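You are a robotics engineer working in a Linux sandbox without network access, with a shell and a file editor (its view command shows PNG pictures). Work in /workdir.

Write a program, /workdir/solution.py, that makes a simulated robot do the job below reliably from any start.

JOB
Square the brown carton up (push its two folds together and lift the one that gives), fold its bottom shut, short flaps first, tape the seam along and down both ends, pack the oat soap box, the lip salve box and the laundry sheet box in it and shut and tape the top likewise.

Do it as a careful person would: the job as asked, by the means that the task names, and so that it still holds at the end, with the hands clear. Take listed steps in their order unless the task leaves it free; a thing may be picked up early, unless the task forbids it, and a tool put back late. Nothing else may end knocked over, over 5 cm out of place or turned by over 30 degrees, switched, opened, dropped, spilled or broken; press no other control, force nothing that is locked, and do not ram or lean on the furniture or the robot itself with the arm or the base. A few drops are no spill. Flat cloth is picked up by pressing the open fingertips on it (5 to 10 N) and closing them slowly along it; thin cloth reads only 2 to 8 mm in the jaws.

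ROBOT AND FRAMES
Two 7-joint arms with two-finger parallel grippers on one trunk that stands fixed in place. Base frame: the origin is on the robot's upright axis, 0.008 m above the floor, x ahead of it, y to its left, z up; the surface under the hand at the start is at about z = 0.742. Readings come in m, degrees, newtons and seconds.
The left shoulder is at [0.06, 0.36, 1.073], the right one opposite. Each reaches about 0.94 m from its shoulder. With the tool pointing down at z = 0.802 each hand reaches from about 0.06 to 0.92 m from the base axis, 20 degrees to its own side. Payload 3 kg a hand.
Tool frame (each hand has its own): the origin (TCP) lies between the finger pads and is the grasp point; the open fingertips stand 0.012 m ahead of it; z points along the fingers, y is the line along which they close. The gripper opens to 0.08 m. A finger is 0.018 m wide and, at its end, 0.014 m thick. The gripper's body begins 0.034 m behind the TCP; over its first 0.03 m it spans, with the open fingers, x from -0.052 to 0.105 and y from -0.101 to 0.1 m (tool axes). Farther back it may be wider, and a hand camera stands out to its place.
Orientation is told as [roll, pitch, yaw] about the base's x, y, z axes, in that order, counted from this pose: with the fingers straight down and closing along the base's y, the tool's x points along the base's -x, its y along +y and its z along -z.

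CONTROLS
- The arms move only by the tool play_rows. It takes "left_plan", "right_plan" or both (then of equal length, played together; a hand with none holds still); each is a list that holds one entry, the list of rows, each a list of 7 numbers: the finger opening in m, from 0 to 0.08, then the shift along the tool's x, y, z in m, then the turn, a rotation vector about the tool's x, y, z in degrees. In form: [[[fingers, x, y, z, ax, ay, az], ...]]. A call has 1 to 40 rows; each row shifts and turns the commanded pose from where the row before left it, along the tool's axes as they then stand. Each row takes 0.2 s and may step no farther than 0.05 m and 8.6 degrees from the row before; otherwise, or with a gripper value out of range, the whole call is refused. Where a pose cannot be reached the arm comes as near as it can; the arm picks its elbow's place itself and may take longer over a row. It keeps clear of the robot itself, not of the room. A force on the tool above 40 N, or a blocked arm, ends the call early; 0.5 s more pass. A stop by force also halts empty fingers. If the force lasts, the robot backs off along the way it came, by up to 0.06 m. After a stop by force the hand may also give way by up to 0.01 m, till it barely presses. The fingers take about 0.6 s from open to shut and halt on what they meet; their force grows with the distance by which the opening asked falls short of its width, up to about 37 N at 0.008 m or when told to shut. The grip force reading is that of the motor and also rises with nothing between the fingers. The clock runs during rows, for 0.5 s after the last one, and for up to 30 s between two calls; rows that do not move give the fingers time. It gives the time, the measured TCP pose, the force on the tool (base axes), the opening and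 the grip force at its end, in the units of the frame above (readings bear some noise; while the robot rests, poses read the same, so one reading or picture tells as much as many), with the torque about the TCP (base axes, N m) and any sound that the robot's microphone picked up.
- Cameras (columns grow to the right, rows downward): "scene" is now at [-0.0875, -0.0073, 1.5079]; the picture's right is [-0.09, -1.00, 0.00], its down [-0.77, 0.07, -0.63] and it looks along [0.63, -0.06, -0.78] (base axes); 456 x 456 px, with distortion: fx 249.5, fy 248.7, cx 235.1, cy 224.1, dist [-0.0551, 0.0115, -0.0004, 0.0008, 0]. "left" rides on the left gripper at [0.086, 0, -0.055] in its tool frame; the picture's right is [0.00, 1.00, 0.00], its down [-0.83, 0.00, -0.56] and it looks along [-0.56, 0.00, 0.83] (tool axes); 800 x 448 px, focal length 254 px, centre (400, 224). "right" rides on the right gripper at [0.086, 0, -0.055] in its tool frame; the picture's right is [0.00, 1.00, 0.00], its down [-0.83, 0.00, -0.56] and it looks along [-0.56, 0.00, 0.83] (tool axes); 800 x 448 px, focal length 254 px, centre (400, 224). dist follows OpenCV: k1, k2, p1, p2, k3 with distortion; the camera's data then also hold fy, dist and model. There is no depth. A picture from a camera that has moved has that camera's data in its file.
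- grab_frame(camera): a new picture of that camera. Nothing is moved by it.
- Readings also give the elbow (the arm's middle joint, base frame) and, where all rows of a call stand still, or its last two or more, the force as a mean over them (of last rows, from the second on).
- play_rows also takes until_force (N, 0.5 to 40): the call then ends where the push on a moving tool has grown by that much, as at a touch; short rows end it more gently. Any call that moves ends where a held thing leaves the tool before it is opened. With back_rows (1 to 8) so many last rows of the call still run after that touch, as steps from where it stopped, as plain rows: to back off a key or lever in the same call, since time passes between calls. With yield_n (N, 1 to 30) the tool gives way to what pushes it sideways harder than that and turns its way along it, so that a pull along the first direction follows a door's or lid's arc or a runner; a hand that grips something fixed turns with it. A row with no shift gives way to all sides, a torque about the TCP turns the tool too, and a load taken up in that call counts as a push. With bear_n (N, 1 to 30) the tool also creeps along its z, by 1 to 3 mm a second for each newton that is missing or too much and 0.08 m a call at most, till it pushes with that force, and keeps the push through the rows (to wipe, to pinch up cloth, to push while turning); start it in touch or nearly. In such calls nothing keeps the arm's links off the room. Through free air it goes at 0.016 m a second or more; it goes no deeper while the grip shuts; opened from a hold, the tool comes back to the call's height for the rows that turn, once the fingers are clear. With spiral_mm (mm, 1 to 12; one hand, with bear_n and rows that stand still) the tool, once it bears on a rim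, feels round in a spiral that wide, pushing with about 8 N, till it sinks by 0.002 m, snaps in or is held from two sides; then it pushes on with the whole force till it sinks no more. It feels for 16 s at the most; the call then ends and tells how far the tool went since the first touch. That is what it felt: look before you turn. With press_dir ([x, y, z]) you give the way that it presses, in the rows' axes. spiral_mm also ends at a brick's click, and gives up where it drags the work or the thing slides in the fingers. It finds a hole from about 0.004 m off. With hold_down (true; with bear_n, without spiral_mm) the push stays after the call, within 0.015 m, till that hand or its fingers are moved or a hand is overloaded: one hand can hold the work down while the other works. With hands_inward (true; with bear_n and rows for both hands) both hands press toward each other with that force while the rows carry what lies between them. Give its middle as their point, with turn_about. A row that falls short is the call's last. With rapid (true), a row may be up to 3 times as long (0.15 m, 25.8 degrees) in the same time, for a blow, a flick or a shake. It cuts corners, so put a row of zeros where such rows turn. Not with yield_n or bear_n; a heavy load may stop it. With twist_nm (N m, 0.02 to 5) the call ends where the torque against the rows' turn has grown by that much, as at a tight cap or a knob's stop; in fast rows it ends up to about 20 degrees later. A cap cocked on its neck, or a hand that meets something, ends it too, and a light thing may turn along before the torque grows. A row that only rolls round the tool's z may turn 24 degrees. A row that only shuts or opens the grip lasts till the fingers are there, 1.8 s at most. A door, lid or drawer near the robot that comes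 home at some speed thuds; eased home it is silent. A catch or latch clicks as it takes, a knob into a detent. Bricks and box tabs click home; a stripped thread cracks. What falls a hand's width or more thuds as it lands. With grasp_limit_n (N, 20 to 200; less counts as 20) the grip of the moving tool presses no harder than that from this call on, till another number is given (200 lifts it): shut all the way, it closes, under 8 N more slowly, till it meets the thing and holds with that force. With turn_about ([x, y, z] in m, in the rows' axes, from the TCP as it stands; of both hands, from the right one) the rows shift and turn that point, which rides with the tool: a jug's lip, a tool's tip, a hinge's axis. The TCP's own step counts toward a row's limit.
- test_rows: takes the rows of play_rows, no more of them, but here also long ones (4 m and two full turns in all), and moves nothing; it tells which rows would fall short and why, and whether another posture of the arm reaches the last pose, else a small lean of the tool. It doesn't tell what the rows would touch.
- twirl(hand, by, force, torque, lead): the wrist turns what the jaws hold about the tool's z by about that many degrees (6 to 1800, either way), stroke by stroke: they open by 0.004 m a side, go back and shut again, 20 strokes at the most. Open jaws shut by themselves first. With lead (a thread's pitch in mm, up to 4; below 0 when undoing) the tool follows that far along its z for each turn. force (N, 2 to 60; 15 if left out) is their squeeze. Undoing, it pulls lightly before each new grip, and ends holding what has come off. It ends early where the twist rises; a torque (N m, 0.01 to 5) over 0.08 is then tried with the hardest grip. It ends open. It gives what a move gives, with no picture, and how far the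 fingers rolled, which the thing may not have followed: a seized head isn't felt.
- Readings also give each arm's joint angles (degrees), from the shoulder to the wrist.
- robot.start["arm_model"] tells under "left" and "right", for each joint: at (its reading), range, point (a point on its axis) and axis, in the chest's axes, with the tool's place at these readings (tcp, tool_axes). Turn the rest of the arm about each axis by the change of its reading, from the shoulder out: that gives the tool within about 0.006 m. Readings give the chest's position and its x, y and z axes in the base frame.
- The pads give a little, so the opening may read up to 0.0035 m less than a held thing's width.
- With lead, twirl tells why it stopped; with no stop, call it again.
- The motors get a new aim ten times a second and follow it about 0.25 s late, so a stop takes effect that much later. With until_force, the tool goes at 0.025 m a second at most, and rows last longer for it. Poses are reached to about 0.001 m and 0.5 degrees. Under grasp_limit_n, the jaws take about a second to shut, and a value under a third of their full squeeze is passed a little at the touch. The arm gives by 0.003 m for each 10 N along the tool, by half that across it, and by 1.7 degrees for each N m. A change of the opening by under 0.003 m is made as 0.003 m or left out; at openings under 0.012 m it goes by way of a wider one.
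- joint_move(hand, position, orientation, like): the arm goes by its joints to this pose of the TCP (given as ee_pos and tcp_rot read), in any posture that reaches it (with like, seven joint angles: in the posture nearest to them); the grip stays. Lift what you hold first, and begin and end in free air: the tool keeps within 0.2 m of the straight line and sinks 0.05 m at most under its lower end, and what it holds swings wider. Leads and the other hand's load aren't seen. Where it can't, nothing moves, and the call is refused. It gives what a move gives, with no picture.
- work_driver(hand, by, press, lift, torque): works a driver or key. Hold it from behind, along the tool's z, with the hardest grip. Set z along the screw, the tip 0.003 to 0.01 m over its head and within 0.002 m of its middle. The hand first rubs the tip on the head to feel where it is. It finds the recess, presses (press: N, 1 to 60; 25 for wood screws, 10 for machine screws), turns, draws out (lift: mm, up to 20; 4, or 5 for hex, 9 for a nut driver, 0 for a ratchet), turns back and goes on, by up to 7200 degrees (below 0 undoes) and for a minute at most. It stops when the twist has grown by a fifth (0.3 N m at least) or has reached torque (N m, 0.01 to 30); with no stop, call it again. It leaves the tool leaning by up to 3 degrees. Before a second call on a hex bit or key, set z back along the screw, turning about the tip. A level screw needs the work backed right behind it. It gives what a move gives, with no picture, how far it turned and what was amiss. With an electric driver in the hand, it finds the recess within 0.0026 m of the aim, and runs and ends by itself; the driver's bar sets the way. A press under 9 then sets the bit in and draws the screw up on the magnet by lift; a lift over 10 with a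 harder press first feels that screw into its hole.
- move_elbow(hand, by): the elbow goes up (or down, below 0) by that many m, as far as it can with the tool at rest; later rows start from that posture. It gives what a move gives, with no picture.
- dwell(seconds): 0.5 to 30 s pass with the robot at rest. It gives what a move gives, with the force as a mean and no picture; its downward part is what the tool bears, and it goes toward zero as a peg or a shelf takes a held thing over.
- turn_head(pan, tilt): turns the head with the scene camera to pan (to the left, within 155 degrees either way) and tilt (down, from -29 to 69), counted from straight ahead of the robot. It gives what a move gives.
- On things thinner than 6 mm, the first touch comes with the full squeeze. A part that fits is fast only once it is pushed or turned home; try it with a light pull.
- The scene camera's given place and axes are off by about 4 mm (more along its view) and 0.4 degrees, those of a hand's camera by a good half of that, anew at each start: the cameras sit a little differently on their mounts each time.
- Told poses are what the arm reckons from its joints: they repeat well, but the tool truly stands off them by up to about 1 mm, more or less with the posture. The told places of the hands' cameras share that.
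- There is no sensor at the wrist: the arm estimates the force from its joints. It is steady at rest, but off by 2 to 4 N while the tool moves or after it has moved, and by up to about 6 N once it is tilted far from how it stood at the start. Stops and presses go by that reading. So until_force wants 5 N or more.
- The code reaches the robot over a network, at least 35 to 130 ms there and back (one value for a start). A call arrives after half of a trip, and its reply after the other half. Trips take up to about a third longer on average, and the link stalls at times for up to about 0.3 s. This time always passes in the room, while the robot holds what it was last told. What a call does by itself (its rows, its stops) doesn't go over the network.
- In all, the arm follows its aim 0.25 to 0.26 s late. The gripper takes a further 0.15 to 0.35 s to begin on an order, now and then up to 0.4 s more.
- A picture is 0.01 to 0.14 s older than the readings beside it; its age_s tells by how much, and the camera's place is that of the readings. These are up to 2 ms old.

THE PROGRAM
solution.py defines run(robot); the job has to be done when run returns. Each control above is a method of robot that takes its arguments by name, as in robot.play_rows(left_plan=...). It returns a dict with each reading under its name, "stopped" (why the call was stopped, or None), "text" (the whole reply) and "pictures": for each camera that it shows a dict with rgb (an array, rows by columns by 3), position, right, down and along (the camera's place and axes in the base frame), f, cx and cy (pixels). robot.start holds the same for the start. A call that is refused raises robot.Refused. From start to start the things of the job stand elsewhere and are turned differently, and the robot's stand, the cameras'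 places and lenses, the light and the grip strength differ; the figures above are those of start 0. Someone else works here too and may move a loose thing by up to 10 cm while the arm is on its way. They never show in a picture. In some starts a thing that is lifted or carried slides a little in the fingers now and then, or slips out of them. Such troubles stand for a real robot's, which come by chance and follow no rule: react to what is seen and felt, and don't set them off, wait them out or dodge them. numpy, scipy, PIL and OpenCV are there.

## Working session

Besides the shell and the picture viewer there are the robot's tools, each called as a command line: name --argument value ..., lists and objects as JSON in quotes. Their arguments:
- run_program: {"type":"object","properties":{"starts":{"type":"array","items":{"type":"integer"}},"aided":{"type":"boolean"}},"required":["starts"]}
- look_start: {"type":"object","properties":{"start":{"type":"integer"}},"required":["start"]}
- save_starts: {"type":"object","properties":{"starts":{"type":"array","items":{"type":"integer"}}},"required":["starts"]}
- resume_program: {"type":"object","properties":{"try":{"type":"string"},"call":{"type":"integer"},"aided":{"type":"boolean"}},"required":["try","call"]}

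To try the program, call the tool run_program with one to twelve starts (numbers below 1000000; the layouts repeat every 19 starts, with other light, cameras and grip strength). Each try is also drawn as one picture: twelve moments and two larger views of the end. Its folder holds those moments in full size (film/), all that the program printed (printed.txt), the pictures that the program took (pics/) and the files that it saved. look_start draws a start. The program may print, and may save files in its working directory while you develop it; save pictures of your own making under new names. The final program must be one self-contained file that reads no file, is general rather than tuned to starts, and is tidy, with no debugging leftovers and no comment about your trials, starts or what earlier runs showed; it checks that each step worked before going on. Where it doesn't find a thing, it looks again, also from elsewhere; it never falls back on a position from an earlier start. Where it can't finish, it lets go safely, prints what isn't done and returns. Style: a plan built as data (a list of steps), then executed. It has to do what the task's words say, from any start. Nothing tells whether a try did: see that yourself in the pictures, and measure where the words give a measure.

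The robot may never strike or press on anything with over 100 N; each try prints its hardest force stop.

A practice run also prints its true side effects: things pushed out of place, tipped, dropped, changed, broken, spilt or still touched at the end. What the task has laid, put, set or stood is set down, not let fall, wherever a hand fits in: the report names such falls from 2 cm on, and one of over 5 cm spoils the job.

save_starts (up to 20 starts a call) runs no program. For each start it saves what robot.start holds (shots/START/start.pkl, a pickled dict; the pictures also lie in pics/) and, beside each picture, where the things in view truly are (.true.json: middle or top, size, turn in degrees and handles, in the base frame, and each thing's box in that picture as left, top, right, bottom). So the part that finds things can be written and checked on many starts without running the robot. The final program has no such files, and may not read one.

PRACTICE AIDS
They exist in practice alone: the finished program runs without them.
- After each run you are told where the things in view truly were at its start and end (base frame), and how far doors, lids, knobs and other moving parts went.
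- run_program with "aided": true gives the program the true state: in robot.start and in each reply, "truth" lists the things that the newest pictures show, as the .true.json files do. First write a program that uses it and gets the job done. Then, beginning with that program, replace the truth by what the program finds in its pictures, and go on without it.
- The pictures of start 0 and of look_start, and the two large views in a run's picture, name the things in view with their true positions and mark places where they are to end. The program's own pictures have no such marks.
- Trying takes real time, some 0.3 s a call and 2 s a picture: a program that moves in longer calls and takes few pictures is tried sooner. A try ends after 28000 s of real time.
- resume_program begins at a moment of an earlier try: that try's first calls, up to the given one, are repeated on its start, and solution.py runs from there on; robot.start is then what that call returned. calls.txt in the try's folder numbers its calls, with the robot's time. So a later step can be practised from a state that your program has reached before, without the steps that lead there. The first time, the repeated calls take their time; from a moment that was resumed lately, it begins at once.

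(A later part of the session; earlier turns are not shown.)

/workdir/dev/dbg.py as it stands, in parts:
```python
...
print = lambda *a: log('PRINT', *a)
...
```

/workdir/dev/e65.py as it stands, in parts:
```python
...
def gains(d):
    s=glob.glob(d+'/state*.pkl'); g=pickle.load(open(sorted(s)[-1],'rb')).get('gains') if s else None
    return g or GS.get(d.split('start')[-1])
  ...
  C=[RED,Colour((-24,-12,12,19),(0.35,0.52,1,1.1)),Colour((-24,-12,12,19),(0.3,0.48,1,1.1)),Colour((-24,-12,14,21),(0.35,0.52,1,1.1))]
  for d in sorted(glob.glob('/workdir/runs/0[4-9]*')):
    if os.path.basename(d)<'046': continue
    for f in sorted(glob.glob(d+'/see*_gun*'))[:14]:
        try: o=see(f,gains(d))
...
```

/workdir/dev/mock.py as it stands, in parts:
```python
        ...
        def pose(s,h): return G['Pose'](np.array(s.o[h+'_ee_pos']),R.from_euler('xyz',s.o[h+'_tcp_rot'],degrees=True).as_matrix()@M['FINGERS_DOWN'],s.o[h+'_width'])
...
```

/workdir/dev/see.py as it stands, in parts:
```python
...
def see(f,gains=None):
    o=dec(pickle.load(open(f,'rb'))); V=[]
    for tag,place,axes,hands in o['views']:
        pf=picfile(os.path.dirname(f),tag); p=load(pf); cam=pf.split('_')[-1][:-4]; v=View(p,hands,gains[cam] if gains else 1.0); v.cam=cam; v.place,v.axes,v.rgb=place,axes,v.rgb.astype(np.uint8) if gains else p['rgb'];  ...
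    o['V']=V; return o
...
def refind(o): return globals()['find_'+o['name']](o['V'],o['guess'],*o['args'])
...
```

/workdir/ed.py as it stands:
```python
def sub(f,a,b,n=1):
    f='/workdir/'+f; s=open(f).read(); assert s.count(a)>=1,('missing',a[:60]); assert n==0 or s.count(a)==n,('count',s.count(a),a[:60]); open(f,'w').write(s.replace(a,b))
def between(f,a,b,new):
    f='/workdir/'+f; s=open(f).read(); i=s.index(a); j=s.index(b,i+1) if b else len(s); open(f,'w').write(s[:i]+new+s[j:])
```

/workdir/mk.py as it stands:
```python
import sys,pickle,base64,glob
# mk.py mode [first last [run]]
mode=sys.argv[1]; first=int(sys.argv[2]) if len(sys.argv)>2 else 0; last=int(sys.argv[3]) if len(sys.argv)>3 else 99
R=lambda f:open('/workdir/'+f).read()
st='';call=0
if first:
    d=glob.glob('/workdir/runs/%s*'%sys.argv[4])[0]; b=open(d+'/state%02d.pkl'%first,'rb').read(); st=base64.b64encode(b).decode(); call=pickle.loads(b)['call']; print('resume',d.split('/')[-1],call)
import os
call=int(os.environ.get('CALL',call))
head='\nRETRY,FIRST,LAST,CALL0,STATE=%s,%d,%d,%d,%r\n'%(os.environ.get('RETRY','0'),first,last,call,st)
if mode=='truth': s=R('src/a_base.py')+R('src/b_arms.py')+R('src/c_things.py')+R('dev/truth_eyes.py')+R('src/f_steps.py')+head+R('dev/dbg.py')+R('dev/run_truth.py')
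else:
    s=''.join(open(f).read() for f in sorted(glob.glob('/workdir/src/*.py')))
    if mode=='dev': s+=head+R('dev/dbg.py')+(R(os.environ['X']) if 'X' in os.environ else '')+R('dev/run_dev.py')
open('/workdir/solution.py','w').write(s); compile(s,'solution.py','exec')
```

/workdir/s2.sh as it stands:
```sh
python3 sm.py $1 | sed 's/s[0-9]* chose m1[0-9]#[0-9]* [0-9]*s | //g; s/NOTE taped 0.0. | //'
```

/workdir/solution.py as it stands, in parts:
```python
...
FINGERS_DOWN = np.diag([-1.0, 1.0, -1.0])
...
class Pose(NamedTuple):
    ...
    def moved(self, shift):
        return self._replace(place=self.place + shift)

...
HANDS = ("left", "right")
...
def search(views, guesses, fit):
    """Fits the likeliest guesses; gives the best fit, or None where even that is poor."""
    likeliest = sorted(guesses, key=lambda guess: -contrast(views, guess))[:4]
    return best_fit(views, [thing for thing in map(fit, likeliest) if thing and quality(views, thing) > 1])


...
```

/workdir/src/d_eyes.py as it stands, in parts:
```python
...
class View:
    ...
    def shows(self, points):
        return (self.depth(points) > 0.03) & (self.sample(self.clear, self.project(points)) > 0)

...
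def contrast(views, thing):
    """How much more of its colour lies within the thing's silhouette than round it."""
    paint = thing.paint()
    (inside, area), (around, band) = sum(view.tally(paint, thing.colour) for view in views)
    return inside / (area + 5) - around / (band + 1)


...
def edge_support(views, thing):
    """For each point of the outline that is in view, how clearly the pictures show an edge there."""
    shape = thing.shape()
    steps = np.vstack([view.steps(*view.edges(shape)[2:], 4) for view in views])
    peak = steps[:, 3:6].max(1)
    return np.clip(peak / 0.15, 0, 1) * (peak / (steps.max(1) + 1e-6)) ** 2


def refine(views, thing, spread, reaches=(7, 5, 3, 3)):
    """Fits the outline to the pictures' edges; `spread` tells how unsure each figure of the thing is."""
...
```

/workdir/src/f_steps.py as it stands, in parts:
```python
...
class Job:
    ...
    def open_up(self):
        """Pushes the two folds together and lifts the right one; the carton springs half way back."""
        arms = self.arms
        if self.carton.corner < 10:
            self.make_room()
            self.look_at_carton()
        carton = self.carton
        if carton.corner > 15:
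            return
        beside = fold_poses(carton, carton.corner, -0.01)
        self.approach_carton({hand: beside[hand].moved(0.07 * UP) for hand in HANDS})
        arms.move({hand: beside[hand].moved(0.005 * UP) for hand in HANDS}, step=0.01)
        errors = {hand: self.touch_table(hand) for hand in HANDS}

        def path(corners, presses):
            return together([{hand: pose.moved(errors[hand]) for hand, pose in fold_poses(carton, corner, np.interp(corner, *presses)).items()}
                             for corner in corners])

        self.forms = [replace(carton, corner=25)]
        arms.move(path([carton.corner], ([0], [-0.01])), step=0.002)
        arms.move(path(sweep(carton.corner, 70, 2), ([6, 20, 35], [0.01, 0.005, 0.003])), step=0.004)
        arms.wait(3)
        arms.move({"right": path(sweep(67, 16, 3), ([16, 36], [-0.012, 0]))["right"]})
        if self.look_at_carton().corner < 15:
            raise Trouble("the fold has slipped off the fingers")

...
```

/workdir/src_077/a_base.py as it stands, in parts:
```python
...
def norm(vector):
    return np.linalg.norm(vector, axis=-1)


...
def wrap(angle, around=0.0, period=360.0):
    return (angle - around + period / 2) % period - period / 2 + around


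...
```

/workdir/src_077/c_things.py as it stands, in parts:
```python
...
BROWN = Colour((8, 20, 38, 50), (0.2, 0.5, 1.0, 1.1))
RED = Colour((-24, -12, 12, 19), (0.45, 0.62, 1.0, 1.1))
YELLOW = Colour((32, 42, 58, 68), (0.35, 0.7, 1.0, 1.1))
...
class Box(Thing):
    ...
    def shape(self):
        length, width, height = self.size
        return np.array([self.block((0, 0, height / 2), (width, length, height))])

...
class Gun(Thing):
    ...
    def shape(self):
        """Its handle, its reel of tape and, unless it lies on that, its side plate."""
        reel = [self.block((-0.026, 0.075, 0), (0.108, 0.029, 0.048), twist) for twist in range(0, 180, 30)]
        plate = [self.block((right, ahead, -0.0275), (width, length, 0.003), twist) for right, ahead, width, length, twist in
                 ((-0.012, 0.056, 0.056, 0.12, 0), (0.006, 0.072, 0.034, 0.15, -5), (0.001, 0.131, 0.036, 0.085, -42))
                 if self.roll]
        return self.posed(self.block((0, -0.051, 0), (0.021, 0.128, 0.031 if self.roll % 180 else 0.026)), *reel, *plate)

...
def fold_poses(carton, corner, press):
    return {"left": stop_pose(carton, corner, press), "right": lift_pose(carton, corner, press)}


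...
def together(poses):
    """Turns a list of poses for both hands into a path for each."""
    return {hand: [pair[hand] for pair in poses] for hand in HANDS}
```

View /workdir/m.png

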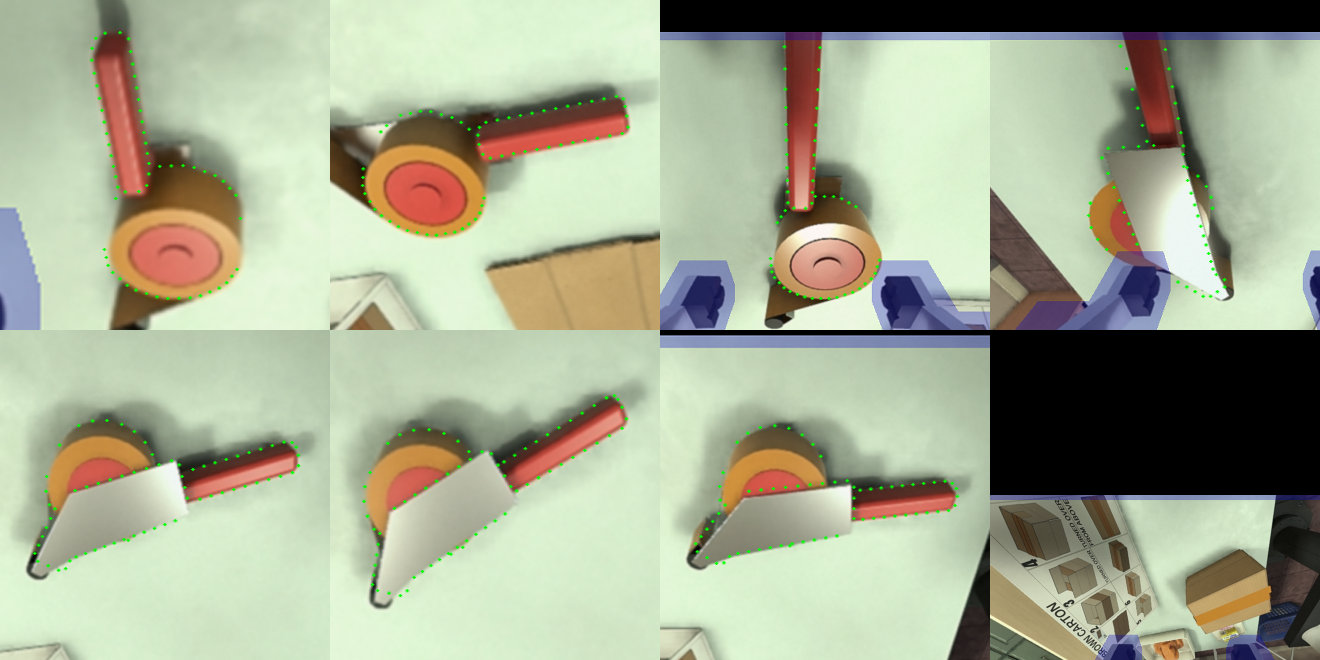

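```bash
cd /workdir; export OMP_NUM_THREADS=1; sed -i 's/RED = Colour((-24, -12, 12, 19), (0.45, 0.62, 1.0, 1.1))/RED = Colour((-24, -12, 13, 20), (0.3, 0.5, 1.0, 1.1))/' src/c_things.py; cat > dev/e66.py <<'E'
import sys
sys.argv.append('x')
exec(open('/workdir/dev/e65.py').read())
from collections import Counter
n=0; cnt=Counter(); t0=time.time()
for d in sorted(glob.glob('/workdir/runs/0[4-9]*'))[::-1]:
    if os.path.basename(d)<'046' or time.time()-t0>520: continue
    for f in sorted(glob.glob(d+'/see*_gun*'))[:12]:
        try: o=see(f,gains(d))
        except Exception: continue
        t,V=o['true'],o['V']
        if not t: continue
        n+=1
        if t.roll==0 and o['found'] and n%4: continue
        r=refind(o); whole=bool(V[0].shows(t.shape()[None,:2,0]).all())
        k='none' if not r else 'ok' if r.roll==t.roll and norm((r.foot-t.foot)[:2])<0.008 and abs(wrap(r.heading-t.heading))<4 else 'BAD'
        cnt[t.roll,whole,bool(o['found']),k]+=1
        if k=='BAD': print(f[14:],t.roll,r.roll,(1000*(r.foot-t.foot)).round(),round(wrap(r.heading-t.heading)),round(contrast(V,r),2),edge_support(V,r).mean().round(2))
        if k=='none' and whole: r=refine(V,t,[0.01,0.01,0,4]); print('  none',f[14:],t.roll,bool(o['found']),round(contrast(V,r),2),edge_support(V,r).mean().round(2))
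for k in sorted(cnt): print(k,cnt[k])
E
time python3 dev/e66.py
```

```text
  none 078_start133/see222_gun34.pkl 180 False 0.66 0.72
  none 078_start133/see230_gun37.pkl 180 False 0.69 0.74
  none 078_start133/see245_gun40.pkl 180 False 0.68 0.74
  none 071_start61/see403_gun63.pkl 0 False 0.87 0.75
  none 066_start56/see155_gun3.pkl 270 False 0.67 0.87
  none 066_start56/see160_gun5.pkl 270 False 0.86 0.77
  none 066_start56/see198_gun11.pkl 270 True 0.85 0.83
  none 065_start57/see291_gun5.pkl 0 False 0.9 0.96
063_start57/see275_gun42.pkl 90 90 [9. 5. 1.] -1 0.85 0.89
  none 057_start52/see433_gun75.pkl 0 False 0.92 0.91
  none 055_start55/see160_gun6.pkl 270 False 0.72 0.9
  none 055_start55/see218_gun16.pkl 0 False 0.94 0.97
  none 054_start55/see159_gun6.pkl 270 False -0.2 0.35
  none 054_start55/see162_gun7.pkl 270 False -0.05 0.32
  none 054_start55/see164_gun8.pkl 270 False -0.09 0.33
  none 054_start55/see167_gun9.pkl 270 False -0.03 0.24
  none 054_start55/see174_gun10.pkl 270 False -0.2 0.29
  none 054_start55/see177_gun11.pkl 270 False -0.05 0.31
  none 054_start55/see179_gun12.pkl 270 False -0.1 0.34
  none 054_start55/see182_gun13.pkl 270 False -0.03 0.24
  none 053_start55/see167_gun7.pkl 270 False 0.91 0.72
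  none 053_start55/see183_gun10.pkl 270 False 0.79 0.76
  none 053_start55/see188_gun12.pkl 270 False 0.89 0.74
  none 052_start55/see142_gun3.pkl 180 False 0.88 0.95
  none 051_start55/see188_gun10.pkl 180 True 0.87 0.95
049_start51/see157_gun33.pkl 0 90 [3. 0. 1.] -1 0.92 0.8
049_start51/see160_gun34.pkl 0 90 [3. 1. 1.] -1 0.85 0.9
049_start51/see162_gun35.pkl 0 90 [4. 1. 1.] -1 0.84 0.91
049_start51/see165_gun36.pkl 0 90 [2. 2. 1.] -1 0.82 0.89
049_start51/see189_gun41.pkl 0 90 [2. 0. 1.] -1 0.92 0.8
049_start51/see192_gun42.pkl 0 90 [3. 1. 1.] -1 0.85 0.9
049_start51/see194_gun43.pkl 0 90 [3. 1. 1.] -1 0.84 0.92
049_start51/see197_gun44.pkl 0 90 [2. 2. 1.] -1 0.81 0.88
049_start51/see221_gun49.pkl 0 90 [ 3. -0.  1.] -1 0.92 0.79
049_start51/see224_gun50.pkl 0 90 [3. 1. 1.] -1 0.83 0.9
(0, False, False, 'none') 3
(0, True, False, 'BAD') 10
(0, True, False, 'none') 4
(0, True, False, 'ok') 14
(0, True, True, 'ok') 63
(90, False, False, 'none') 1
(90, True, True, 'BAD') 1
(90, True, True, 'ok') 10
(180, False, False, 'none') 4
(180, True, False, 'none') 4
(180, True, False, 'ok') 10
(180, True, True, 'none') 1
(180, True, True, 'ok') 19
(270, False, False, 'none') 3
(270, True, False, 'none') 14
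(270, True, False, 'ok') 6
(270, True, True, 'none') 1
(270, True, True, 'ok') 12
real	3m36.796s
user	3m35.970s
sys	0m0.675s
```

```bash
cd /workdir; RETRY=1 python3 mk.py dev 8 99 078_start133
```

```text
resume 078_start133 115
```

resume_program --try "078_start133" --call 115 --aided true

```text
start 133: the program ran to its end; ended at 1006 s after 400 calls; force stops 0; side effects: none; picture: runs/079_start133/film.png
truly, at the start (base frame, m): brown carton middle [0.635, -0.165, 0.744], turned -86.0 degrees; oat soap box middle [0.562, 0.257, 0.762], turned -156.0 degrees; brown carton inside top [0.59, -0.168, 0.821], turned -86.0 degrees; lip salve box middle [0.592, 0.178, 0.757], turned -165.0 degrees; laundry sheet box middle [0.619, 0.103, 0.761], turned -158.0 degrees; brown carton back bottom flap middle [0.558, -0.321, 0.753], turned to 0.0 degrees (shut 90.0, open 0.0); brown carton back wall middle [0.646, -0.314, 0.753], turned to 178.0 degrees (shut 90.0, open 0.0); toiletries tray middle [0.59, 0.182, 0.747], turned -160.0 degrees; brown carton front bottom flap middle [0.546, -0.171, 0.744], turned to 0.0 degrees (shut 90.0, open 0.0); brown carton left bottom flap middle [0.548, -0.136, 0.751], turned to 0.0 degrees (shut 90.0, open 0.0); brown carton back top flap middle [0.735, -0.307, 0.753], turned to 0.0 degrees (shut 90.0, open 0.0); brown carton left wall middle [0.632, -0.13, 0.751], turned to 2.0 degrees (shut 90.0, open 0.0); brown carton front top flap middle [0.724, -0.158, 0.744], turned to 0.0 degrees (shut 90.0, open 0.0); brown carton left top flap middle [0.717, -0.123, 0.751], turned to 0.0 degrees (shut 90.0, open 0.0); orange t-shirt middle [0.924, 0.31, 0.778], its own corners (two of the hem, then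 the upper outer ends) [[0.937, 0.232, 0.748], [0.922, 0.303, 0.748], [1.017, 0.369, 0.747], [0.854, 0.248, 0.747]], the middle of its top edge [0.939, 0.396, 0.751], 21% lying open; red tape gun middle [0.753, -0.576, 0.771], turned 2.0 degrees
truly, at the end (base frame, m): brown carton middle [0.665, -0.222, 0.795], turned -170.0 degrees; toiletries tray middle [0.59, 0.182, 0.747], turned -160.0 degrees
truly, parts that move: brown carton back bottom flap turns from 90 (shut) to 0 (open) degrees: 0 at the start, -1.5 to 90.3 on the way, 90 at the end; brown carton back wall turns from 90 (shut) to 0 (open) degrees: 178 at the start, 46.6 to 178 on the way, 92.3 at the end; brown carton front bottom flap turns from 90 (shut) to 0 (open) degrees: 0 at the start, -1.3 to 90.3 on the way, 90 at the end; brown carton left bottom flap turns from 90 (shut) to 0 (open) degrees: 0 at the start, 0 to 144.9 on the way, 89.7 at the end; brown carton back top flap turns from 90 (shut) to 0 (open) degrees: 0 at the start, -101.8 to 90.3 on the way, 90.3 at the end; brown carton left wall turns from 90 (shut) to 0 (open) degrees: 2 at the start, 2 to 133.4 on the way, 87.7 at the end; brown carton front top flap turns from 90 (shut) to 0 (open) degrees: 0 at the start, -101.9 to 90.4 on the way, 90.3 at the end; brown carton left top flap turns from 90 (shut) to 0 (open) degrees: 0 at the start, 0 to 143.5 on the way, 90 at the end
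```

```bash
cd /workdir; bash s2.sh 079 | cut -c1-900; grep "SEE.*gun" runs/079_start133/log.txt | cut -c1-150; cat src/a_base.py; cat src/e_plan.py
```

```text
== 079_start133 s8#207 F2 heard: thud stopped in row 24 (right hand): the held thing left the tool; t | TROUBLE 8 #207 tape put_gun_back lay_gun_down carry stopped in row 24 (right hand): the held thing left the tool; the commanded po | s8#224 gun NONE | END t1006
   SEE 138 gun r0.16 true (716,-595,742) 2.0 roll 0 err 1,1,1/0.7 q0.70,0.97
   SEE 224 gun r0.16 true (660,-707,742) 30.0 roll 0 err NONE 
   SEE 227 gun r0.6 true (660,-707,742) 30.0 roll 0 err 0,2,1/-0.1 q0.86,0.95
   SEE 230 gun r0.16 true (660,-707,742) 30.0 roll 0 err 1,2,1/0.1 q0.89,0.97
   SEE 434 gun r0.16 true (717,-594,742) 3.0 roll 0 err 1,2,1/0.2 q0.70,0.96
"""Squares up a flat carton, shuts and tapes its bottom, packs three boxes, shuts and tapes its top.

Lengths are in metres, angles in degrees, places in the base frame. PLAN, at the end, lists the steps.
"""
from contextlib import suppress
from dataclasses import dataclass, replace
from functools import partial
from heapq import heappop, heappush
from itertools import product
from typing import Callable, NamedTuple

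import cv2
import numpy as np
from scipy import ndimage
from scipy.spatial.transform import Rotation

# ---------------------------------------------------------------- geometry

UP = np.array([0.0, 0.0, 1.0])
FINGERS_DOWN = np.diag([-1.0, 1.0, -1.0])


def sin(angle):
    return np.sin(np.radians(angle))


def cos(angle):
    return np.cos(np.radians(angle))


def norm(vector):
    return np.linalg.norm(vector, axis=-1)


def unit(vector):
    return vector / np.maximum(norm(vector), 1e-12)[..., None]


def level(angle):
    """The level unit vector of this azimuth."""
    return np.array([cos(angle), sin(angle), 0.0])


def azimuth(vector):
    return np.degrees(np.arctan2(vector[1], vector[0]))


def wrap(angle, around=0.0, period=360.0):
    return (angle - around + period / 2) % period - period / 2 + around


def turn(axis, angle):
    return Rotation.from_rotvec(np.asarray(axis) * angle, degrees=True).as_matrix()


def turn_between(axes, other):
    """Rotation vector from one orientation to another, in the first one's axes."""
    return Rotation.from_matrix(axes.T @ other).as_rotvec(degrees=True)


def tool_axes(pointing, camera_side):
    z = unit(pointing)
    x = unit(camera_side - z * (camera_side @ z))
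    return np.column_stack([x, np.cross(z, x), z])


def leaning(back, side, angle):
    """Tool axes of a hand that points against `back` and leans to `side`, its camera's side."""
    return tool_axes(-back * cos(angle) - side * sin(angle), side * cos(angle) - back * sin(angle))


def sweep(first, last, step):
    return np.linspace(first, last, int(np.ceil(abs(last - first) / step)) + 1)


class Pose(NamedTuple):
    """Place, orientation and finger opening of a hand."""
    place: np.ndarray
    axes: np.ndarray
    opening: float

    def moved(self, shift):
        return self._replace(place=self.place + shift)

    def backed(self, distance):
        return self.moved(-distance * self.axes[:, 2])

    def opened(self, opening):
        return self._replace(opening=opening)


def tip_pose(point, axes, opening, normal):
    """The pose whose fingertips touch, at `point`, a surface with this normal."""
    return Pose(point + 0.009 * abs(axes[:, 0] @ normal) * normal - 0.012 * axes[:, 2], axes, opening)


def subdivide(start, goal, count):
    """Poses in even steps from `start` (left out) to `goal`."""
    spin = turn_between(start.axes, goal.axes)
    return [Pose(start.place + (goal.place - start.place) * share, start.axes @ turn(spin, share), goal.opening)
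            for share in np.arange(1, count + 1) / count]


def steps_between(start, goal, shift, angle):
    needed = max(norm(goal.place - start.place) / shift, norm(turn_between(start.axes, goal.axes)) / angle)
    return max(1, int(np.ceil(needed - 1e-6)))


def tilt_and_yaw(axes):
    """Splits an orientation into a yaw with the fingers down and a tilt (rotation vector) after it."""
    tilt = unit(np.cross(-UP, axes[:, 2])) * np.degrees(np.arccos(np.clip(-axes[2, 2], -1, 1)))
    return tilt, azimuth(-(turn(tilt, -1) @ axes)[:, 0])


# A shape is an array of blocks; a block is its middle and the three vectors from there to its faces.
CORNERS = np.array([(1, *signs) for signs in product((-1, 1), repeat=3)], float)


def within(shape, points):
    """Each point in the axes of each block, and the blocks' half sizes."""
    return (points - shape[:, :1]) @ unit(shape[:, 1:]).transpose(0, 2, 1), norm(shape[:, 1:])[:, None]


def outside(shape, points):
    """How far the nearest of the points stays outside the shape."""
    local, half = within(shape, points.reshape(-1, 3))
    return (np.abs(local) - half).max(-1).min()


def edge_points(shape, spacing):
    """Points along the blocks' edges: the block's index, the weights of its four rows, the edge's axis."""
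    index, weights, axis = [], [], []
    for (i, block), k in product(enumerate(shape), (1, 2, 3)):
        count = max(1, round(2 * norm(block[k]) / spacing))
        along = np.repeat(CORNERS[CORNERS[:, k] > 0], count, 0)
        along[:, k] = np.tile((2 * np.arange(count) + 1) / count - 1, 4)
        weights.append(along)
        index += [i] * len(along)
        axis += [k] * len(along)
    return np.array(index), np.vstack(weights), np.array(axis)


def points_of(shape, index, weights):
    return np.einsum("nk,nkd->nd", weights, shape[index])


def outline_points(shape):
    return points_of(shape, *edge_points(shape, 0.015)[:2])


def gap_between(shape, other):
    return min(outside(shape, outline_points(other)), outside(other, outline_points(shape)))


class Trouble(Exception):
    """A step did not go as it should."""


# ---------------------------------------------------------------- choosing places and ways

ENOUGH = 15  # a margin, in degrees at the joints, beyond which more is no better; room is scaled to match
SECOND_BEST = 10  # the margin given to a place that will do for now, but calls for another slide later
WORK_DEPTH = 0.4  # the work keeps to this strip along the table's near edge
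SKEWS = (0, -16, 16)  # so far askew the fingers may close on a box
SWEET_SPOT = np.array([0.61, -0.13, 0.75])  # where the two arms work together most easily


def choose(options, margins, favour=0):
    """The first option whose least margin is enough, else the best one; `favour` is granted to the very first."""
    queue = [(-ENOUGH, rank, ENOUGH, iter(margins(option)), option) for rank, option in enumerate(options)]
    while True:
        cost, rank, least, rest, option = heappop(queue)
        margin = next(rest, None)
        if margin is None:
            return option
        margin += favour * (rank == 0)
        cost += max(0, least - margin) + max(0, SECOND_BEST - margin) / 2  # one poor margin is no excuse for another
        heappush(queue, (round(cost, 3), rank, min(least, margin), rest, option))


class Room:
    """Tells the margins of moves: to the things on the table, to its edge and to the ends of the arms' reach."""

    def __init__(self, models, edge, tray, gun, *boxes):
        self.models, self.edge, self.gun, self.boxes = models, edge, gun, boxes
        shoulders = [[shoulder, *np.diag([0.13, 0.13, 0.3])] for shoulder in SHOULDER.values()]
        self.things = np.vstack([shoulders, gun.nose(), *(thing.shape() for thing in (tray, gun, *boxes))])
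        self.points = outline_points(self.things)

    def gap(self, shape):
        corners = CORNERS @ shape
        inside = WORK_DEPTH - (corners - self.edge.foot) @ (self.edge.ahead - 0.45 * UP)
        return min(inside.min(), outside(shape, self.points), outside(self.things, corners))

    def footing(self, carton, overhang=0.02, needed=0.01):
        bulk = carton.bulk()
        behind = ((CORNERS @ bulk - self.edge.foot) @ self.edge.ahead).min()
        return ENOUGH * min(self.gap(bulk), behind + overhang) / needed

    def margins(self, moves):
        """A move is a path for one hand, or for both in step."""
        for move in moves:
            yield ENOUGH * min(self.gap(hand_shape(pose)) for path in move.values() for pose in path) / 0.006
        for move in moves:
            postures = {}
            for hand, path in move.items():
                postures[hand], margin = self.models[hand].follow(path)
                yield margin
            if len(move) == 2:
                yield ENOUGH * arm_gap(self.models, postures) / 0.03


def headroom(thing, carton):
    """The margin between the carton and a hand that takes the thing."""
    return ENOUGH * gap_between(carton.bulk(), thing.headroom()) / 0.01


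def squaring(room, carton):
    cradled = [{"left": stop_pose(carton, corner, 0), "right": cradle_pose(carton, corner, 0)} for corner in (22, 60, 88)]
    return room.margins([together([fold_poses(carton, corner, press) for corner, press in ((2, -0.012), (20, 0), (70, 0))]),
                         together(cradled), {"right": [cradle_pose(carton, 133, 0)]}])


def standing(room, carton, spot, stages=None):
    path = stand_up_path(carton, spot)
    return room.margins([{"left": [path[0].backed(0.05), *path[1::3], path[-1]][:stages]}])


def folding_short(room, carton):
    above = {hand: pose.moved(0.1 * UP) for hand, pose in short_flap_poses(carton, (0, 0), 0.02).items()}
    yield from room.margins([together([above, *(short_flap_poses(carton, (angle, angle)) for angle in (0, 90, 147))])])
    if max(carton.flaps[2:]) > -20:  # these may have to be eased outward first
        yield from room.margins([{hand: [long_flap_poses(carton, angle, -1)[hand] for angle in (16, -35)]} for hand in HANDS])


def folding_long(room, carton):
    first = min(carton.flaps[2:]) - 25
    return room.margins([together([long_flap_poses(carton, first, 1, 0.045), long_flap_poses(carton, 95)])])


def taping(room, carton):
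    stroke = [(END, 0.012, 80), (0.06, 0.01, 80), (-0.02, 0.01, 66), (-END, 0.01, 45), (-END - 0.015, -0.03, 23)]
    poses = [roller_pose(carton, *station) for station in stroke]
    steady = [steady_pose(carton, 0, lean) for lean in (28, 28, PAD_LEAN, PAD_LEAN)]
    yield headroom(room.gun, carton) / 2
    yield from room.margins([{"right": gun_approach(carton)[1::2] + poses[:2], "left": [straddle_pose(carton, 0)]},
                             {"right": poses[1:], "left": steady}])


def rolling(room, carton):
    rolls = [roll_poses(carton, 0.18, 0, roll) for roll in sweep(0, 180, 45)]
    return room.margins([together([roll_poses(carton, 0.102, -0.02, 0), *rolls,
                                   roll_poses(carton, 0.078, 0, 180), roll_poses(carton, 0.078, -0.02, 180)])])


def packing_hand(box, carton):
    """The hand that has less far to reach, and how far that is."""
    reach, hand = min((max(norm(from_shoulder(hand, thing.foot)) for thing in (box, carton)), hand) for hand in HANDS)
    return hand, reach


def packed_box(name, carton):
    """The boxes go one on the other, since the hand fits into the carton only in its middle."""
    heights = [size[2] for size, _ in BOXES.values()]
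    return Box(carton.point(up=CARD + sum(heights[:list(BOXES).index(name)])), carton.heading, BOXES[name][0], name)


def box_grips(box, skews):
    """The ways to hold a box, the straight ones first."""
    return [box_pose(replace(box, heading=box.heading + skew), side)
            for skew in skews for side in sorted((-1, 1), key=lambda side: side * box.ahead[0])]


def easiest_grip(model, box, carton, skews=(0,)):
    """The best way to hold a box, and its margin."""
    def margins(pose):
        postures, margin = model.follow([pose, pose.moved(0.2 * UP)])
        wrist_room = norm(model.balls(postures)[0][0, :, None] - outline_points(carton.shape())).min() - ARM_THICKNESS / 2
        return [min(margin, np.interp(wrist_room, [-0.03, -0.005, 0.012], [-40, SECOND_BEST, ENOUGH]))]

    pose = choose(box_grips(box, skews), margins)
    return pose, margins(pose)[0]


def packing(room, carton):
    """For the first of the boxes that are left; it is a lesser matter if the flaps hang over the others."""
    spread, (box, *later) = replace(carton, flaps=SPREAD), room.boxes
    hand, reach = packing_hand(box, carton)
    yield ENOUGH * (0.82 - reach) / 0.03
    yield min([headroom(box, spread), *(max(headroom(other, spread), SECOND_BEST) for other in later)])
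    yield from room.margins([together([long_flap_poses(carton, angle, -1) for angle in (10, -105)])])
    yield from folding_long(room, spread)
    yield easiest_grip(room.models[hand], packed_box(box.name, carton), spread)[1]
    yield easiest_grip(room.models[hand], box, spread, SKEWS)[1]


def slide_way(carton, legs, step):
    """Each leg turns to a heading and then goes straight: both at once would let the carton drift between the hands."""
    way = [carton]
    for heading, distance in legs:
        way += [replace(way[-1], heading=angle) for angle in sweep(way[-1].heading, heading, step)[1:]]
        way.append(replace(way[-1], foot=way[-1].point(ahead=distance)))
    return way


def plan_drag(room, carton):
    """The flat carton's way to where it leaves both hands room within their reach; none where it lies well."""
    def margins(way):
        if way:
            yield room.footing(way[0], 0.06, 0.004)
            yield room.footing(way[1], 0.06)
            yield from room.margins([{"right": [drag_pose(place, 0) for place in (carton, *way)]}])
        squared = replace((carton, *way)[-1], corner=90)
        yield room.footing(squared.varied(np.append(-0.04 * squared.right, np.zeros(6))), 0.06)
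        yield from squaring(room, squared)
        yield from standing(room, squared, squared, 3)

    def placed(right, ahead, angle):
        heading = carton.heading + angle
        return replace(carton, heading=heading, foot=carton.point(HALF_WIDTH + right, ahead) + HALF_WIDTH * level(heading + 90))

    steps = np.arange(-0.15, 0.16, 0.025)
    changes = sorted(product(steps, steps, range(-24, 25, 12)), key=lambda change: norm(np.multiply(change, [1, 1, 0.006])))
    ways = [(placed(0, ahead, angle / 2), placed(right, ahead, angle)) for right, ahead, angle in changes[1:]]
    return choose([(), *ways], margins, favour=4)


def plan_spot(room, carton):
    """Where to stand the squared carton up."""
    def margins(spot):
        yield room.footing(spot, needed=0.02)
        yield from standing(room, carton, spot)
        yield from folding_long(room, spot)
        yield from (max(margin, SECOND_BEST) for margin in folding_short(room, spot))

    sideways = (SWEET_SPOT - room.edge.foot) @ room.edge.right + np.arange(-0.18, 0.19, 0.03)
    spots = [Carton(room.edge.point(right, ahead), heading, "inverted")
             for heading, ahead, right in product((70, 60, 80, 50, 90), np.arange(0.14, 0.23, 0.02), sideways)]
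    return choose(sorted(spots, key=lambda spot: norm((spot.foot - SWEET_SPOT)[:2])), margins)


def plan_slide(room, carton, chore):
    """The shortest slide to a place that suits the chore; none where its present place does."""
    def margins(slide):
        if not slide:  # however poor the place, a slide that runs into something is worse
            footing = room.footing(replace(carton, flaps=UNFOLDED), needed=0.005)
            yield from (max(margin, -ENOUGH / 2) for margin in (footing, *chore(room, carton)))
            return
        if slide in detours:
            yield SECOND_BEST
        way = slide_way(replace(carton, flaps=UNFOLDED), slide, 25)
        yield room.footing(way[-1])
        yield min(room.footing(place, needed=0.005) for place in way[1:-1])
        yield from chore(room, way[-1])
        yield from room.margins([together([slide_poses(place, -0.02) for place in way])])

    def length(slide):
        headings, distances = np.transpose(slide)
        return np.abs(distances).sum() + 0.002 * np.abs(np.diff(headings, prepend=carton.heading)).sum()

    steps, headings = np.arange(-0.16, 0.17, 0.04), range(40, 135, 10)
    slides = [((carton.heading, before), (heading, after)) for before, heading, after in product(steps, headings, steps)]
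    detours = [((way, distance), (heading, 0)) for way, distance, heading in product(headings, steps, headings)]
    return choose([(), *sorted(slides, key=length), *sorted(detours, key=length)], margins, favour=ENOUGH - SECOND_BEST)
```

```bash
cd /workdir; export OMP_NUM_THREADS=1; python3 mk.py final; cat > dev/unused.py <<'E'
import ast,re,collections
s=open('/workdir/solution.py').read(); t=ast.parse(s)
uses=collections.Counter()
for n in ast.walk(t):
    if isinstance(n,ast.Name) and isinstance(n.ctx,ast.Load): uses[n.id]+=1
    if isinstance(n,ast.Attribute) and isinstance(n.ctx,ast.Load): uses[n.attr]+=1
for n in ast.walk(t):
    names=[]
    if isinstance(n,(ast.FunctionDef,ast.ClassDef)): names=[n.name]
    if isinstance(n,ast.Name) and isinstance(n.ctx,ast.Store): names=[n.id]
    if isinstance(n,ast.Attribute) and isinstance(n.ctx,ast.Store): names=[n.attr]
    if isinstance(n,(ast.Import,ast.ImportFrom)): names=[a.asname or a.name for a in n.names]
    for x in names:
        if not uses[x] and x not in ('_','run','__init__'): print('unused',x,n.lineno)
    if isinstance(n,ast.FunctionDef):
        loc={m.id for m in ast.walk(n) if isinstance(m,ast.Name) and isinstance(m.ctx,ast.Load)}
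        for a in [a.arg for a in n.args.args]+[m.id for m in ast.walk(n) if isinstance(m,ast.Name) and isinstance(m.ctx,ast.Store)]:
            if a not in loc and a not in ('self','_'): print('unused local',n.name,a)
L=s.split('\n'); print(len(L),'lines; >120:',sum(len(l)>120 for l in L),'max',max(map(len,L)))
for i,l in enumerate(L,1):
    if len(l)>128: print(i,len(l),l.strip()[:200])
print([l for l in L if re.search(r'open\(|truth|pickle|print\(|\bstart \d|trial',l)])
E
python3 dev/unused.py; head -5 runs/078_start140/calls.txt | cut -c1-300; ls runs/078_start140 | grep -v "^see\|^state"; ls runs/078_start140/film
```

```text
1881 lines; >120: 37 max 144
261 137 arm += [points[:, 5] + along * back + aside * inward for along, aside in ((0, 0), (0, 0.06), (0.1, 0.06), (0.2, 0.02), (0.3, 0))]
262 136 hand = [place + tool @ point for point in ((0, -0.05, -0.07), (0, 0.05, -0.07), (0.05, 0, -0.07), (0, 0, -0.16), (0, 0, -0.25))]
597 132 tip = fold - overlap * min(sin(lean) / cos(lean), cos(corner) / sin(corner)) * carton.right - (opening * sin(lean) + press) * UP
960 139 seen = refine(views, carton, [0.004, 0.004, 0, 1.5, 2 * (carton.corner > FLAT), *(3 * (flap not in (0, 90)) for flap in carton.flaps)])
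972 130 return max(filter(None, (search(views, some, fit) for some in ([gun], *guesses))), key=partial(likeness, views), default=None)
1475 143 return together([{hand: pose.moved(errors[hand]) for hand, pose in fold_poses(carton, corner, np.interp(corner, *presses)).items()}
1494 132 beside = {"left": stop_pose(carton, first, -0.012), "right": cradle_pose(carton, first, -0.005).moved(0.015 * carton.right)}
1498 144 arms.move(together([{"left": stop_pose(carton, corner, 0.001), "right": cradle(corner)} for corner in sweep(first, 88, 2)]), step=0.006)
1500 129 arms.move({"left": [left.moved(0.02 * UP - 0.03 * carton.right), left.moved(0.2 * UP - 0.15 * carton.right)]}, step=0.02)
1503 134 arms.move({"right": [cradle_pose(carton, corner, np.interp(corner, [90, 120], [-0.004, 0])) for corner in sweep(131, 80, 3)]})
1745 131 gun = self.things[GUN] = self.look(GUN, lambda views: find_gun(views, gun, 0.3), gun.foot - 0.1 * carton.ahead, ("right",))
1755 133 yield ENOUGH * min(gap_between(shape, self.carton.bulk()) for shape in (hand_shape(low.backed(0.05)), gun.nose())) / 0.03
['                print(f"Could not {step.name}: {trouble}")', '            print("Not done:", "; ".join(left.name for left in PLAN[index:]))']
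1 1.0 s play_rows
2 2.8 s joint_move
3 5.0 s joint_move
4 5.1 s grab_frame
5 5.3 s grab_frame
calls.txt
film
film.png
log.txt
pics
printed.txt
solution.py
00_0s.png
01_35s.png
02_79s.png
03_105s.png
04_158s.png
05_237s.png
06_327s.png
07_464s.png
08_638s.png
09_751s.png
10_880s.png
11_1001s.png
```

```bash
cd /workdir; python3 -c "import black" 2>&1 | tail -1; awk 'length>120{print FILENAME":"FNR":"$0}' src/*.py | sed 's/src\///; s/_[a-z]*.py//'
```

```text
ModuleNotFoundError: No module named 'black'
b:103:        arm += [points[:, 5] + along * back + aside * inward for along, aside in ((0, 0), (0, 0.06), (0.1, 0.06), (0.2, 0.02), (0.3, 0))]
b:104:        hand = [place + tool @ point for point in ((0, -0.05, -0.07), (0, 0.05, -0.07), (0.05, 0, -0.07), (0, 0, -0.16), (0, 0, -0.25))]
b:192:                                 turn(tilt + (end_tilt - tilt) * share, 1) @ turn(UP, yaw + spin * share) @ FINGERS_DOWN,
c:107:        plate = [self.block((right, ahead, -0.0275), (width, length, 0.003), twist) for right, ahead, width, length, twist in
c:110:        return self.posed(self.block((0, -0.051, 0), (0.021, 0.128, 0.031 if self.roll % 180 else 0.026)), *reel, *plate)
c:212:    tip = fold - overlap * min(sin(lean) / cos(lean), cos(corner) / sin(corner)) * carton.right - (opening * sin(lean) + press) * UP
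c:238:    for hand, out, angle, lean, long_flap in zip(HANDS, (-carton.right, carton.right), angles, leans, carton.flaps[:1:-1]):
c:296:    spot, pitch, roll = {90: ((-0.055, 0.075), 0, -52), 180: ((-0.05, 0.04), -21, 80), 270: ((0, 0.075), 0, 52)}[gun.roll]
c:307:    """The gun's way to the far end. It may have sagged in the fingers: its side plate, swung onto the long wall, rights it."""
d:238:    return search(views, [carton], fit) or search(views, scatter(views, carton, carton.bulk(), reach, range(-84, 90, 12)), fit)
d:242:    seen = refine(views, carton, [0.004, 0.004, 0, 1.5, 2 * (carton.corner > FLAT), *(3 * (flap not in (0, 90)) for flap in carton.flaps)])
d:254:    return max(filter(None, (search(views, some, fit) for some in ([gun], *guesses))), key=partial(likeness, views), default=None)
d:267:    return max(filter(None, (flat, *fallen)), key=lambda form: likeness(views, form) + 0.1 * (form is flat), default=None)
d:281:    rich = np.array([view.sample(view.tones, view.project(points))[..., 2] * view.shows(points).all(0) for view in views])
d:297:        grid = middle + offsets[:, None, None] * level(heading) + np.linspace(-0.4, 0.4, 41)[:, None] * level(heading + 90)
e:61:    cradled = [{"left": stop_pose(carton, corner, 0), "right": cradle_pose(carton, corner, 0)} for corner in (22, 60, 88)]
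e:62:    return room.margins([together([fold_poses(carton, corner, press) for corner, press in ((2, -0.012), (20, 0), (70, 0))]),
e:75:        yield from room.margins([{hand: [long_flap_poses(carton, angle, -1)[hand] for angle in (16, -35)]} for hand in HANDS])
e:120:        wrist_room = norm(model.balls(postures)[0][0, :, None] - outline_points(carton.shape())).min() - ARM_THICKNESS / 2
e:162:        return replace(carton, heading=heading, foot=carton.point(HALF_WIDTH + right, ahead) + HALF_WIDTH * level(heading + 90))
e:165:    changes = sorted(product(steps, steps, range(-24, 25, 12)), key=lambda change: norm(np.multiply(change, [1, 1, 0.006])))
e:204:    slides = [((carton.heading, before), (heading, after)) for before, heading, after in product(steps, headings, steps)]
f:48:        """Lifts the hands to look at `target`, from one side after another and then farther off, till `find` succeeds."""
f:61:        self.carton = self.look("carton", lambda views: best_fit(views, [find_carton(views, guess, 0.25) for guess in guesses]),
f:203:            return together([{hand: pose.moved(errors[hand]) for hand, pose in fold_poses(carton, corner, np.interp(corner, *presses)).items()}
f:222:        beside = {"left": stop_pose(carton, first, -0.012), "right": cradle_pose(carton, first, -0.005).moved(0.015 * carton.right)}
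f:226:        arms.move(together([{"left": stop_pose(carton, corner, 0.001), "right": cradle(corner)} for corner in sweep(first, 88, 2)]), step=0.006)
f:228:        arms.move({"left": [left.moved(0.02 * UP - 0.03 * carton.right), left.moved(0.2 * UP - 0.15 * carton.right)]}, step=0.02)
f:231:        arms.move({"right": [cradle_pose(carton, corner, np.interp(corner, [90, 120], [-0.004, 0])) for corner in sweep(131, 80, 3)]})
f:303:            self.carton, *self.forms = (replace(carton, flaps=(rest, rest, *carton.flaps[2:]), corner=90) for rest in (5, 88))
f:304:            arms.move(together([short_flap_poses(carton, angles) for angles in np.linspace(first, bends, 21)]), step=0.008)
f:314:        """Pushes them, inward or outward, to `bend`, from where they should spring back to `rest`; gives where they do."""
f:321:        arms.move(together([long_flap_poses(carton, angle, face) for angle in sweep(bend, rest - 15 * face, 10)]), step=0.01)
f:390:        self.arms.move({hand: [pose.moved(-0.015 * way), pose, pose.moved(height * (0.7 * way + 0.2 * UP))]}, step=0.006)
f:473:        gun = self.things[GUN] = self.look(GUN, lambda views: find_gun(views, gun, 0.3), gun.foot - 0.1 * carton.ahead, ("right",))
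f:483:            yield ENOUGH * min(gap_between(shape, self.carton.bulk()) for shape in (hand_shape(low.backed(0.05)), gun.nose())) / 0.03
f:486:        gun = choose([Gun(home.foot, home.heading + change, roll) for change in sorted(range(-80, 81, 20), key=abs)], margins)
```

```bash
cd /workdir; export OMP_NUM_THREADS=1; cp solution.py /tmp/before.py; cp -r src src_079; python3 - <<'E'
import glob
from ed import *
B={'b':{103:'for along',104:'for point',192:'@ FINGERS_DOWN'},
'c':{110:'*reel',212:'- (opening * sin',238:'angles, leans',296:'270:'},
'd':{238:'or search',242:'*(3 *',254:'key=',267:'default',281:'for view',297:'+ np.linspace'},
'e':{61:'for corner',62:'for corner',75:'for hand',120:'- ARM_',162:'foot=',165:'key=',204:'for before'},
'f':{61:'lambda',222:'"right"',226:'for corner',228:'left.moved(0.2 *',231:'for corner',303:'for rest',304:'step=',321:'step=',390:'step=',473:'gun.foot -',483:'for shape',486:'for change'}}
for k,L in B.items():
    f=glob.glob('src/%s_*.py'%k)[0]; S=open(f).read().split('\n')
    for n,at in L.items():
        l=S[n-1]; i=l.index(at); st=[]
        for j,c in enumerate(l[:i]):
            if c in '([{': st.append(j)
            if c in ')]}': st.pop()
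        if st: S[n-1]=l[:i].rstrip()+'\n'+' '*(st[-1]+1)+l[i:]
        elif ' = ' in l or 'return ' in l:
            j=l.index('return ')+7 if 'return ' in l else l.index(' = ')+3
            S[n-1]=l[:j]+'('+l[j:i].rstrip()+'\n'+' '*(j+1)+l[i:]+')'
        else: S[n-1]=l[:i].rstrip()+'\n'+' '*(len(l)-len(l.lstrip()))+l[i:]
    open(f,'w').write('\n'.join(S))
sub('src/c_things.py','''0.003), twist) for right, ahead, width, length, twist in
''','''0.003), twist)
                 for right, ahead, width, length, twist in
''')
sub('src/c_things.py',"The gun's way to the far end. It may have sagged in the fingers: its side plate, swung onto the long wall, rights it.","The gun's way to the far end. Its side plate swings onto the long wall, which rights a gun that sags.")
f='src/f_steps.py'
sub(f,"Lifts the hands to look at `target`, from one side after another and then farther off, till `find` succeeds.","Looks at `target` from one side after another, and then farther off, till `find` succeeds.")
sub(f,"Pushes them, inward or outward, to `bend`, from where they should spring back to `rest`; gives where they do.","Pushes them in or out to `bend`, from where they should spring back to `rest`; gives where they do.")
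between(f,"            return together([{hand: pose.moved(errors","\n        self.forms = [replace(carton, corner=25)]","""            pairs = together([fold_poses(carton, corner, np.interp(corner, *presses)) for corner in corners])
            return {hand: [pose.moved(errors[hand]) for pose in pairs[hand]] for hand in HANDS}
""")
E
python3 mk.py final; python3 dev/unused.py; diff <(python3 -c "import ast;print(ast.unparse(ast.parse(open('/tmp/before.py').read())))") <(python3 -c "import ast;print(ast.unparse(ast.parse(open('solution.py').read())))") | cut -c1-150 | grep '^>' ; python3 dev/mock.py 0 16
```

```text
1914 lines; >120: 0 max 120
['                print(f"Could not {step.name}: {trouble}")', '            print("Not done:", "; ".join(left.name for left in PLAN[index:]))']
>     """The gun's way to the far end. Its side plate swings onto the long wall, which rights a gun that sags."""
>         """Looks at `target` from one side after another, and then farther off, till `find` succeeds."""
>             pairs = together([fold_poses(carton, corner, np.interp(corner, *presses)) for corner in corners])
>             return {hand: [pose.moved(errors[hand]) for pose in pairs[hand]] for hand in HANDS}
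>         """Pushes them in or out to `bend`, from where they should spring back to `rest`; gives where they do."""
0 t835
16 t924
```

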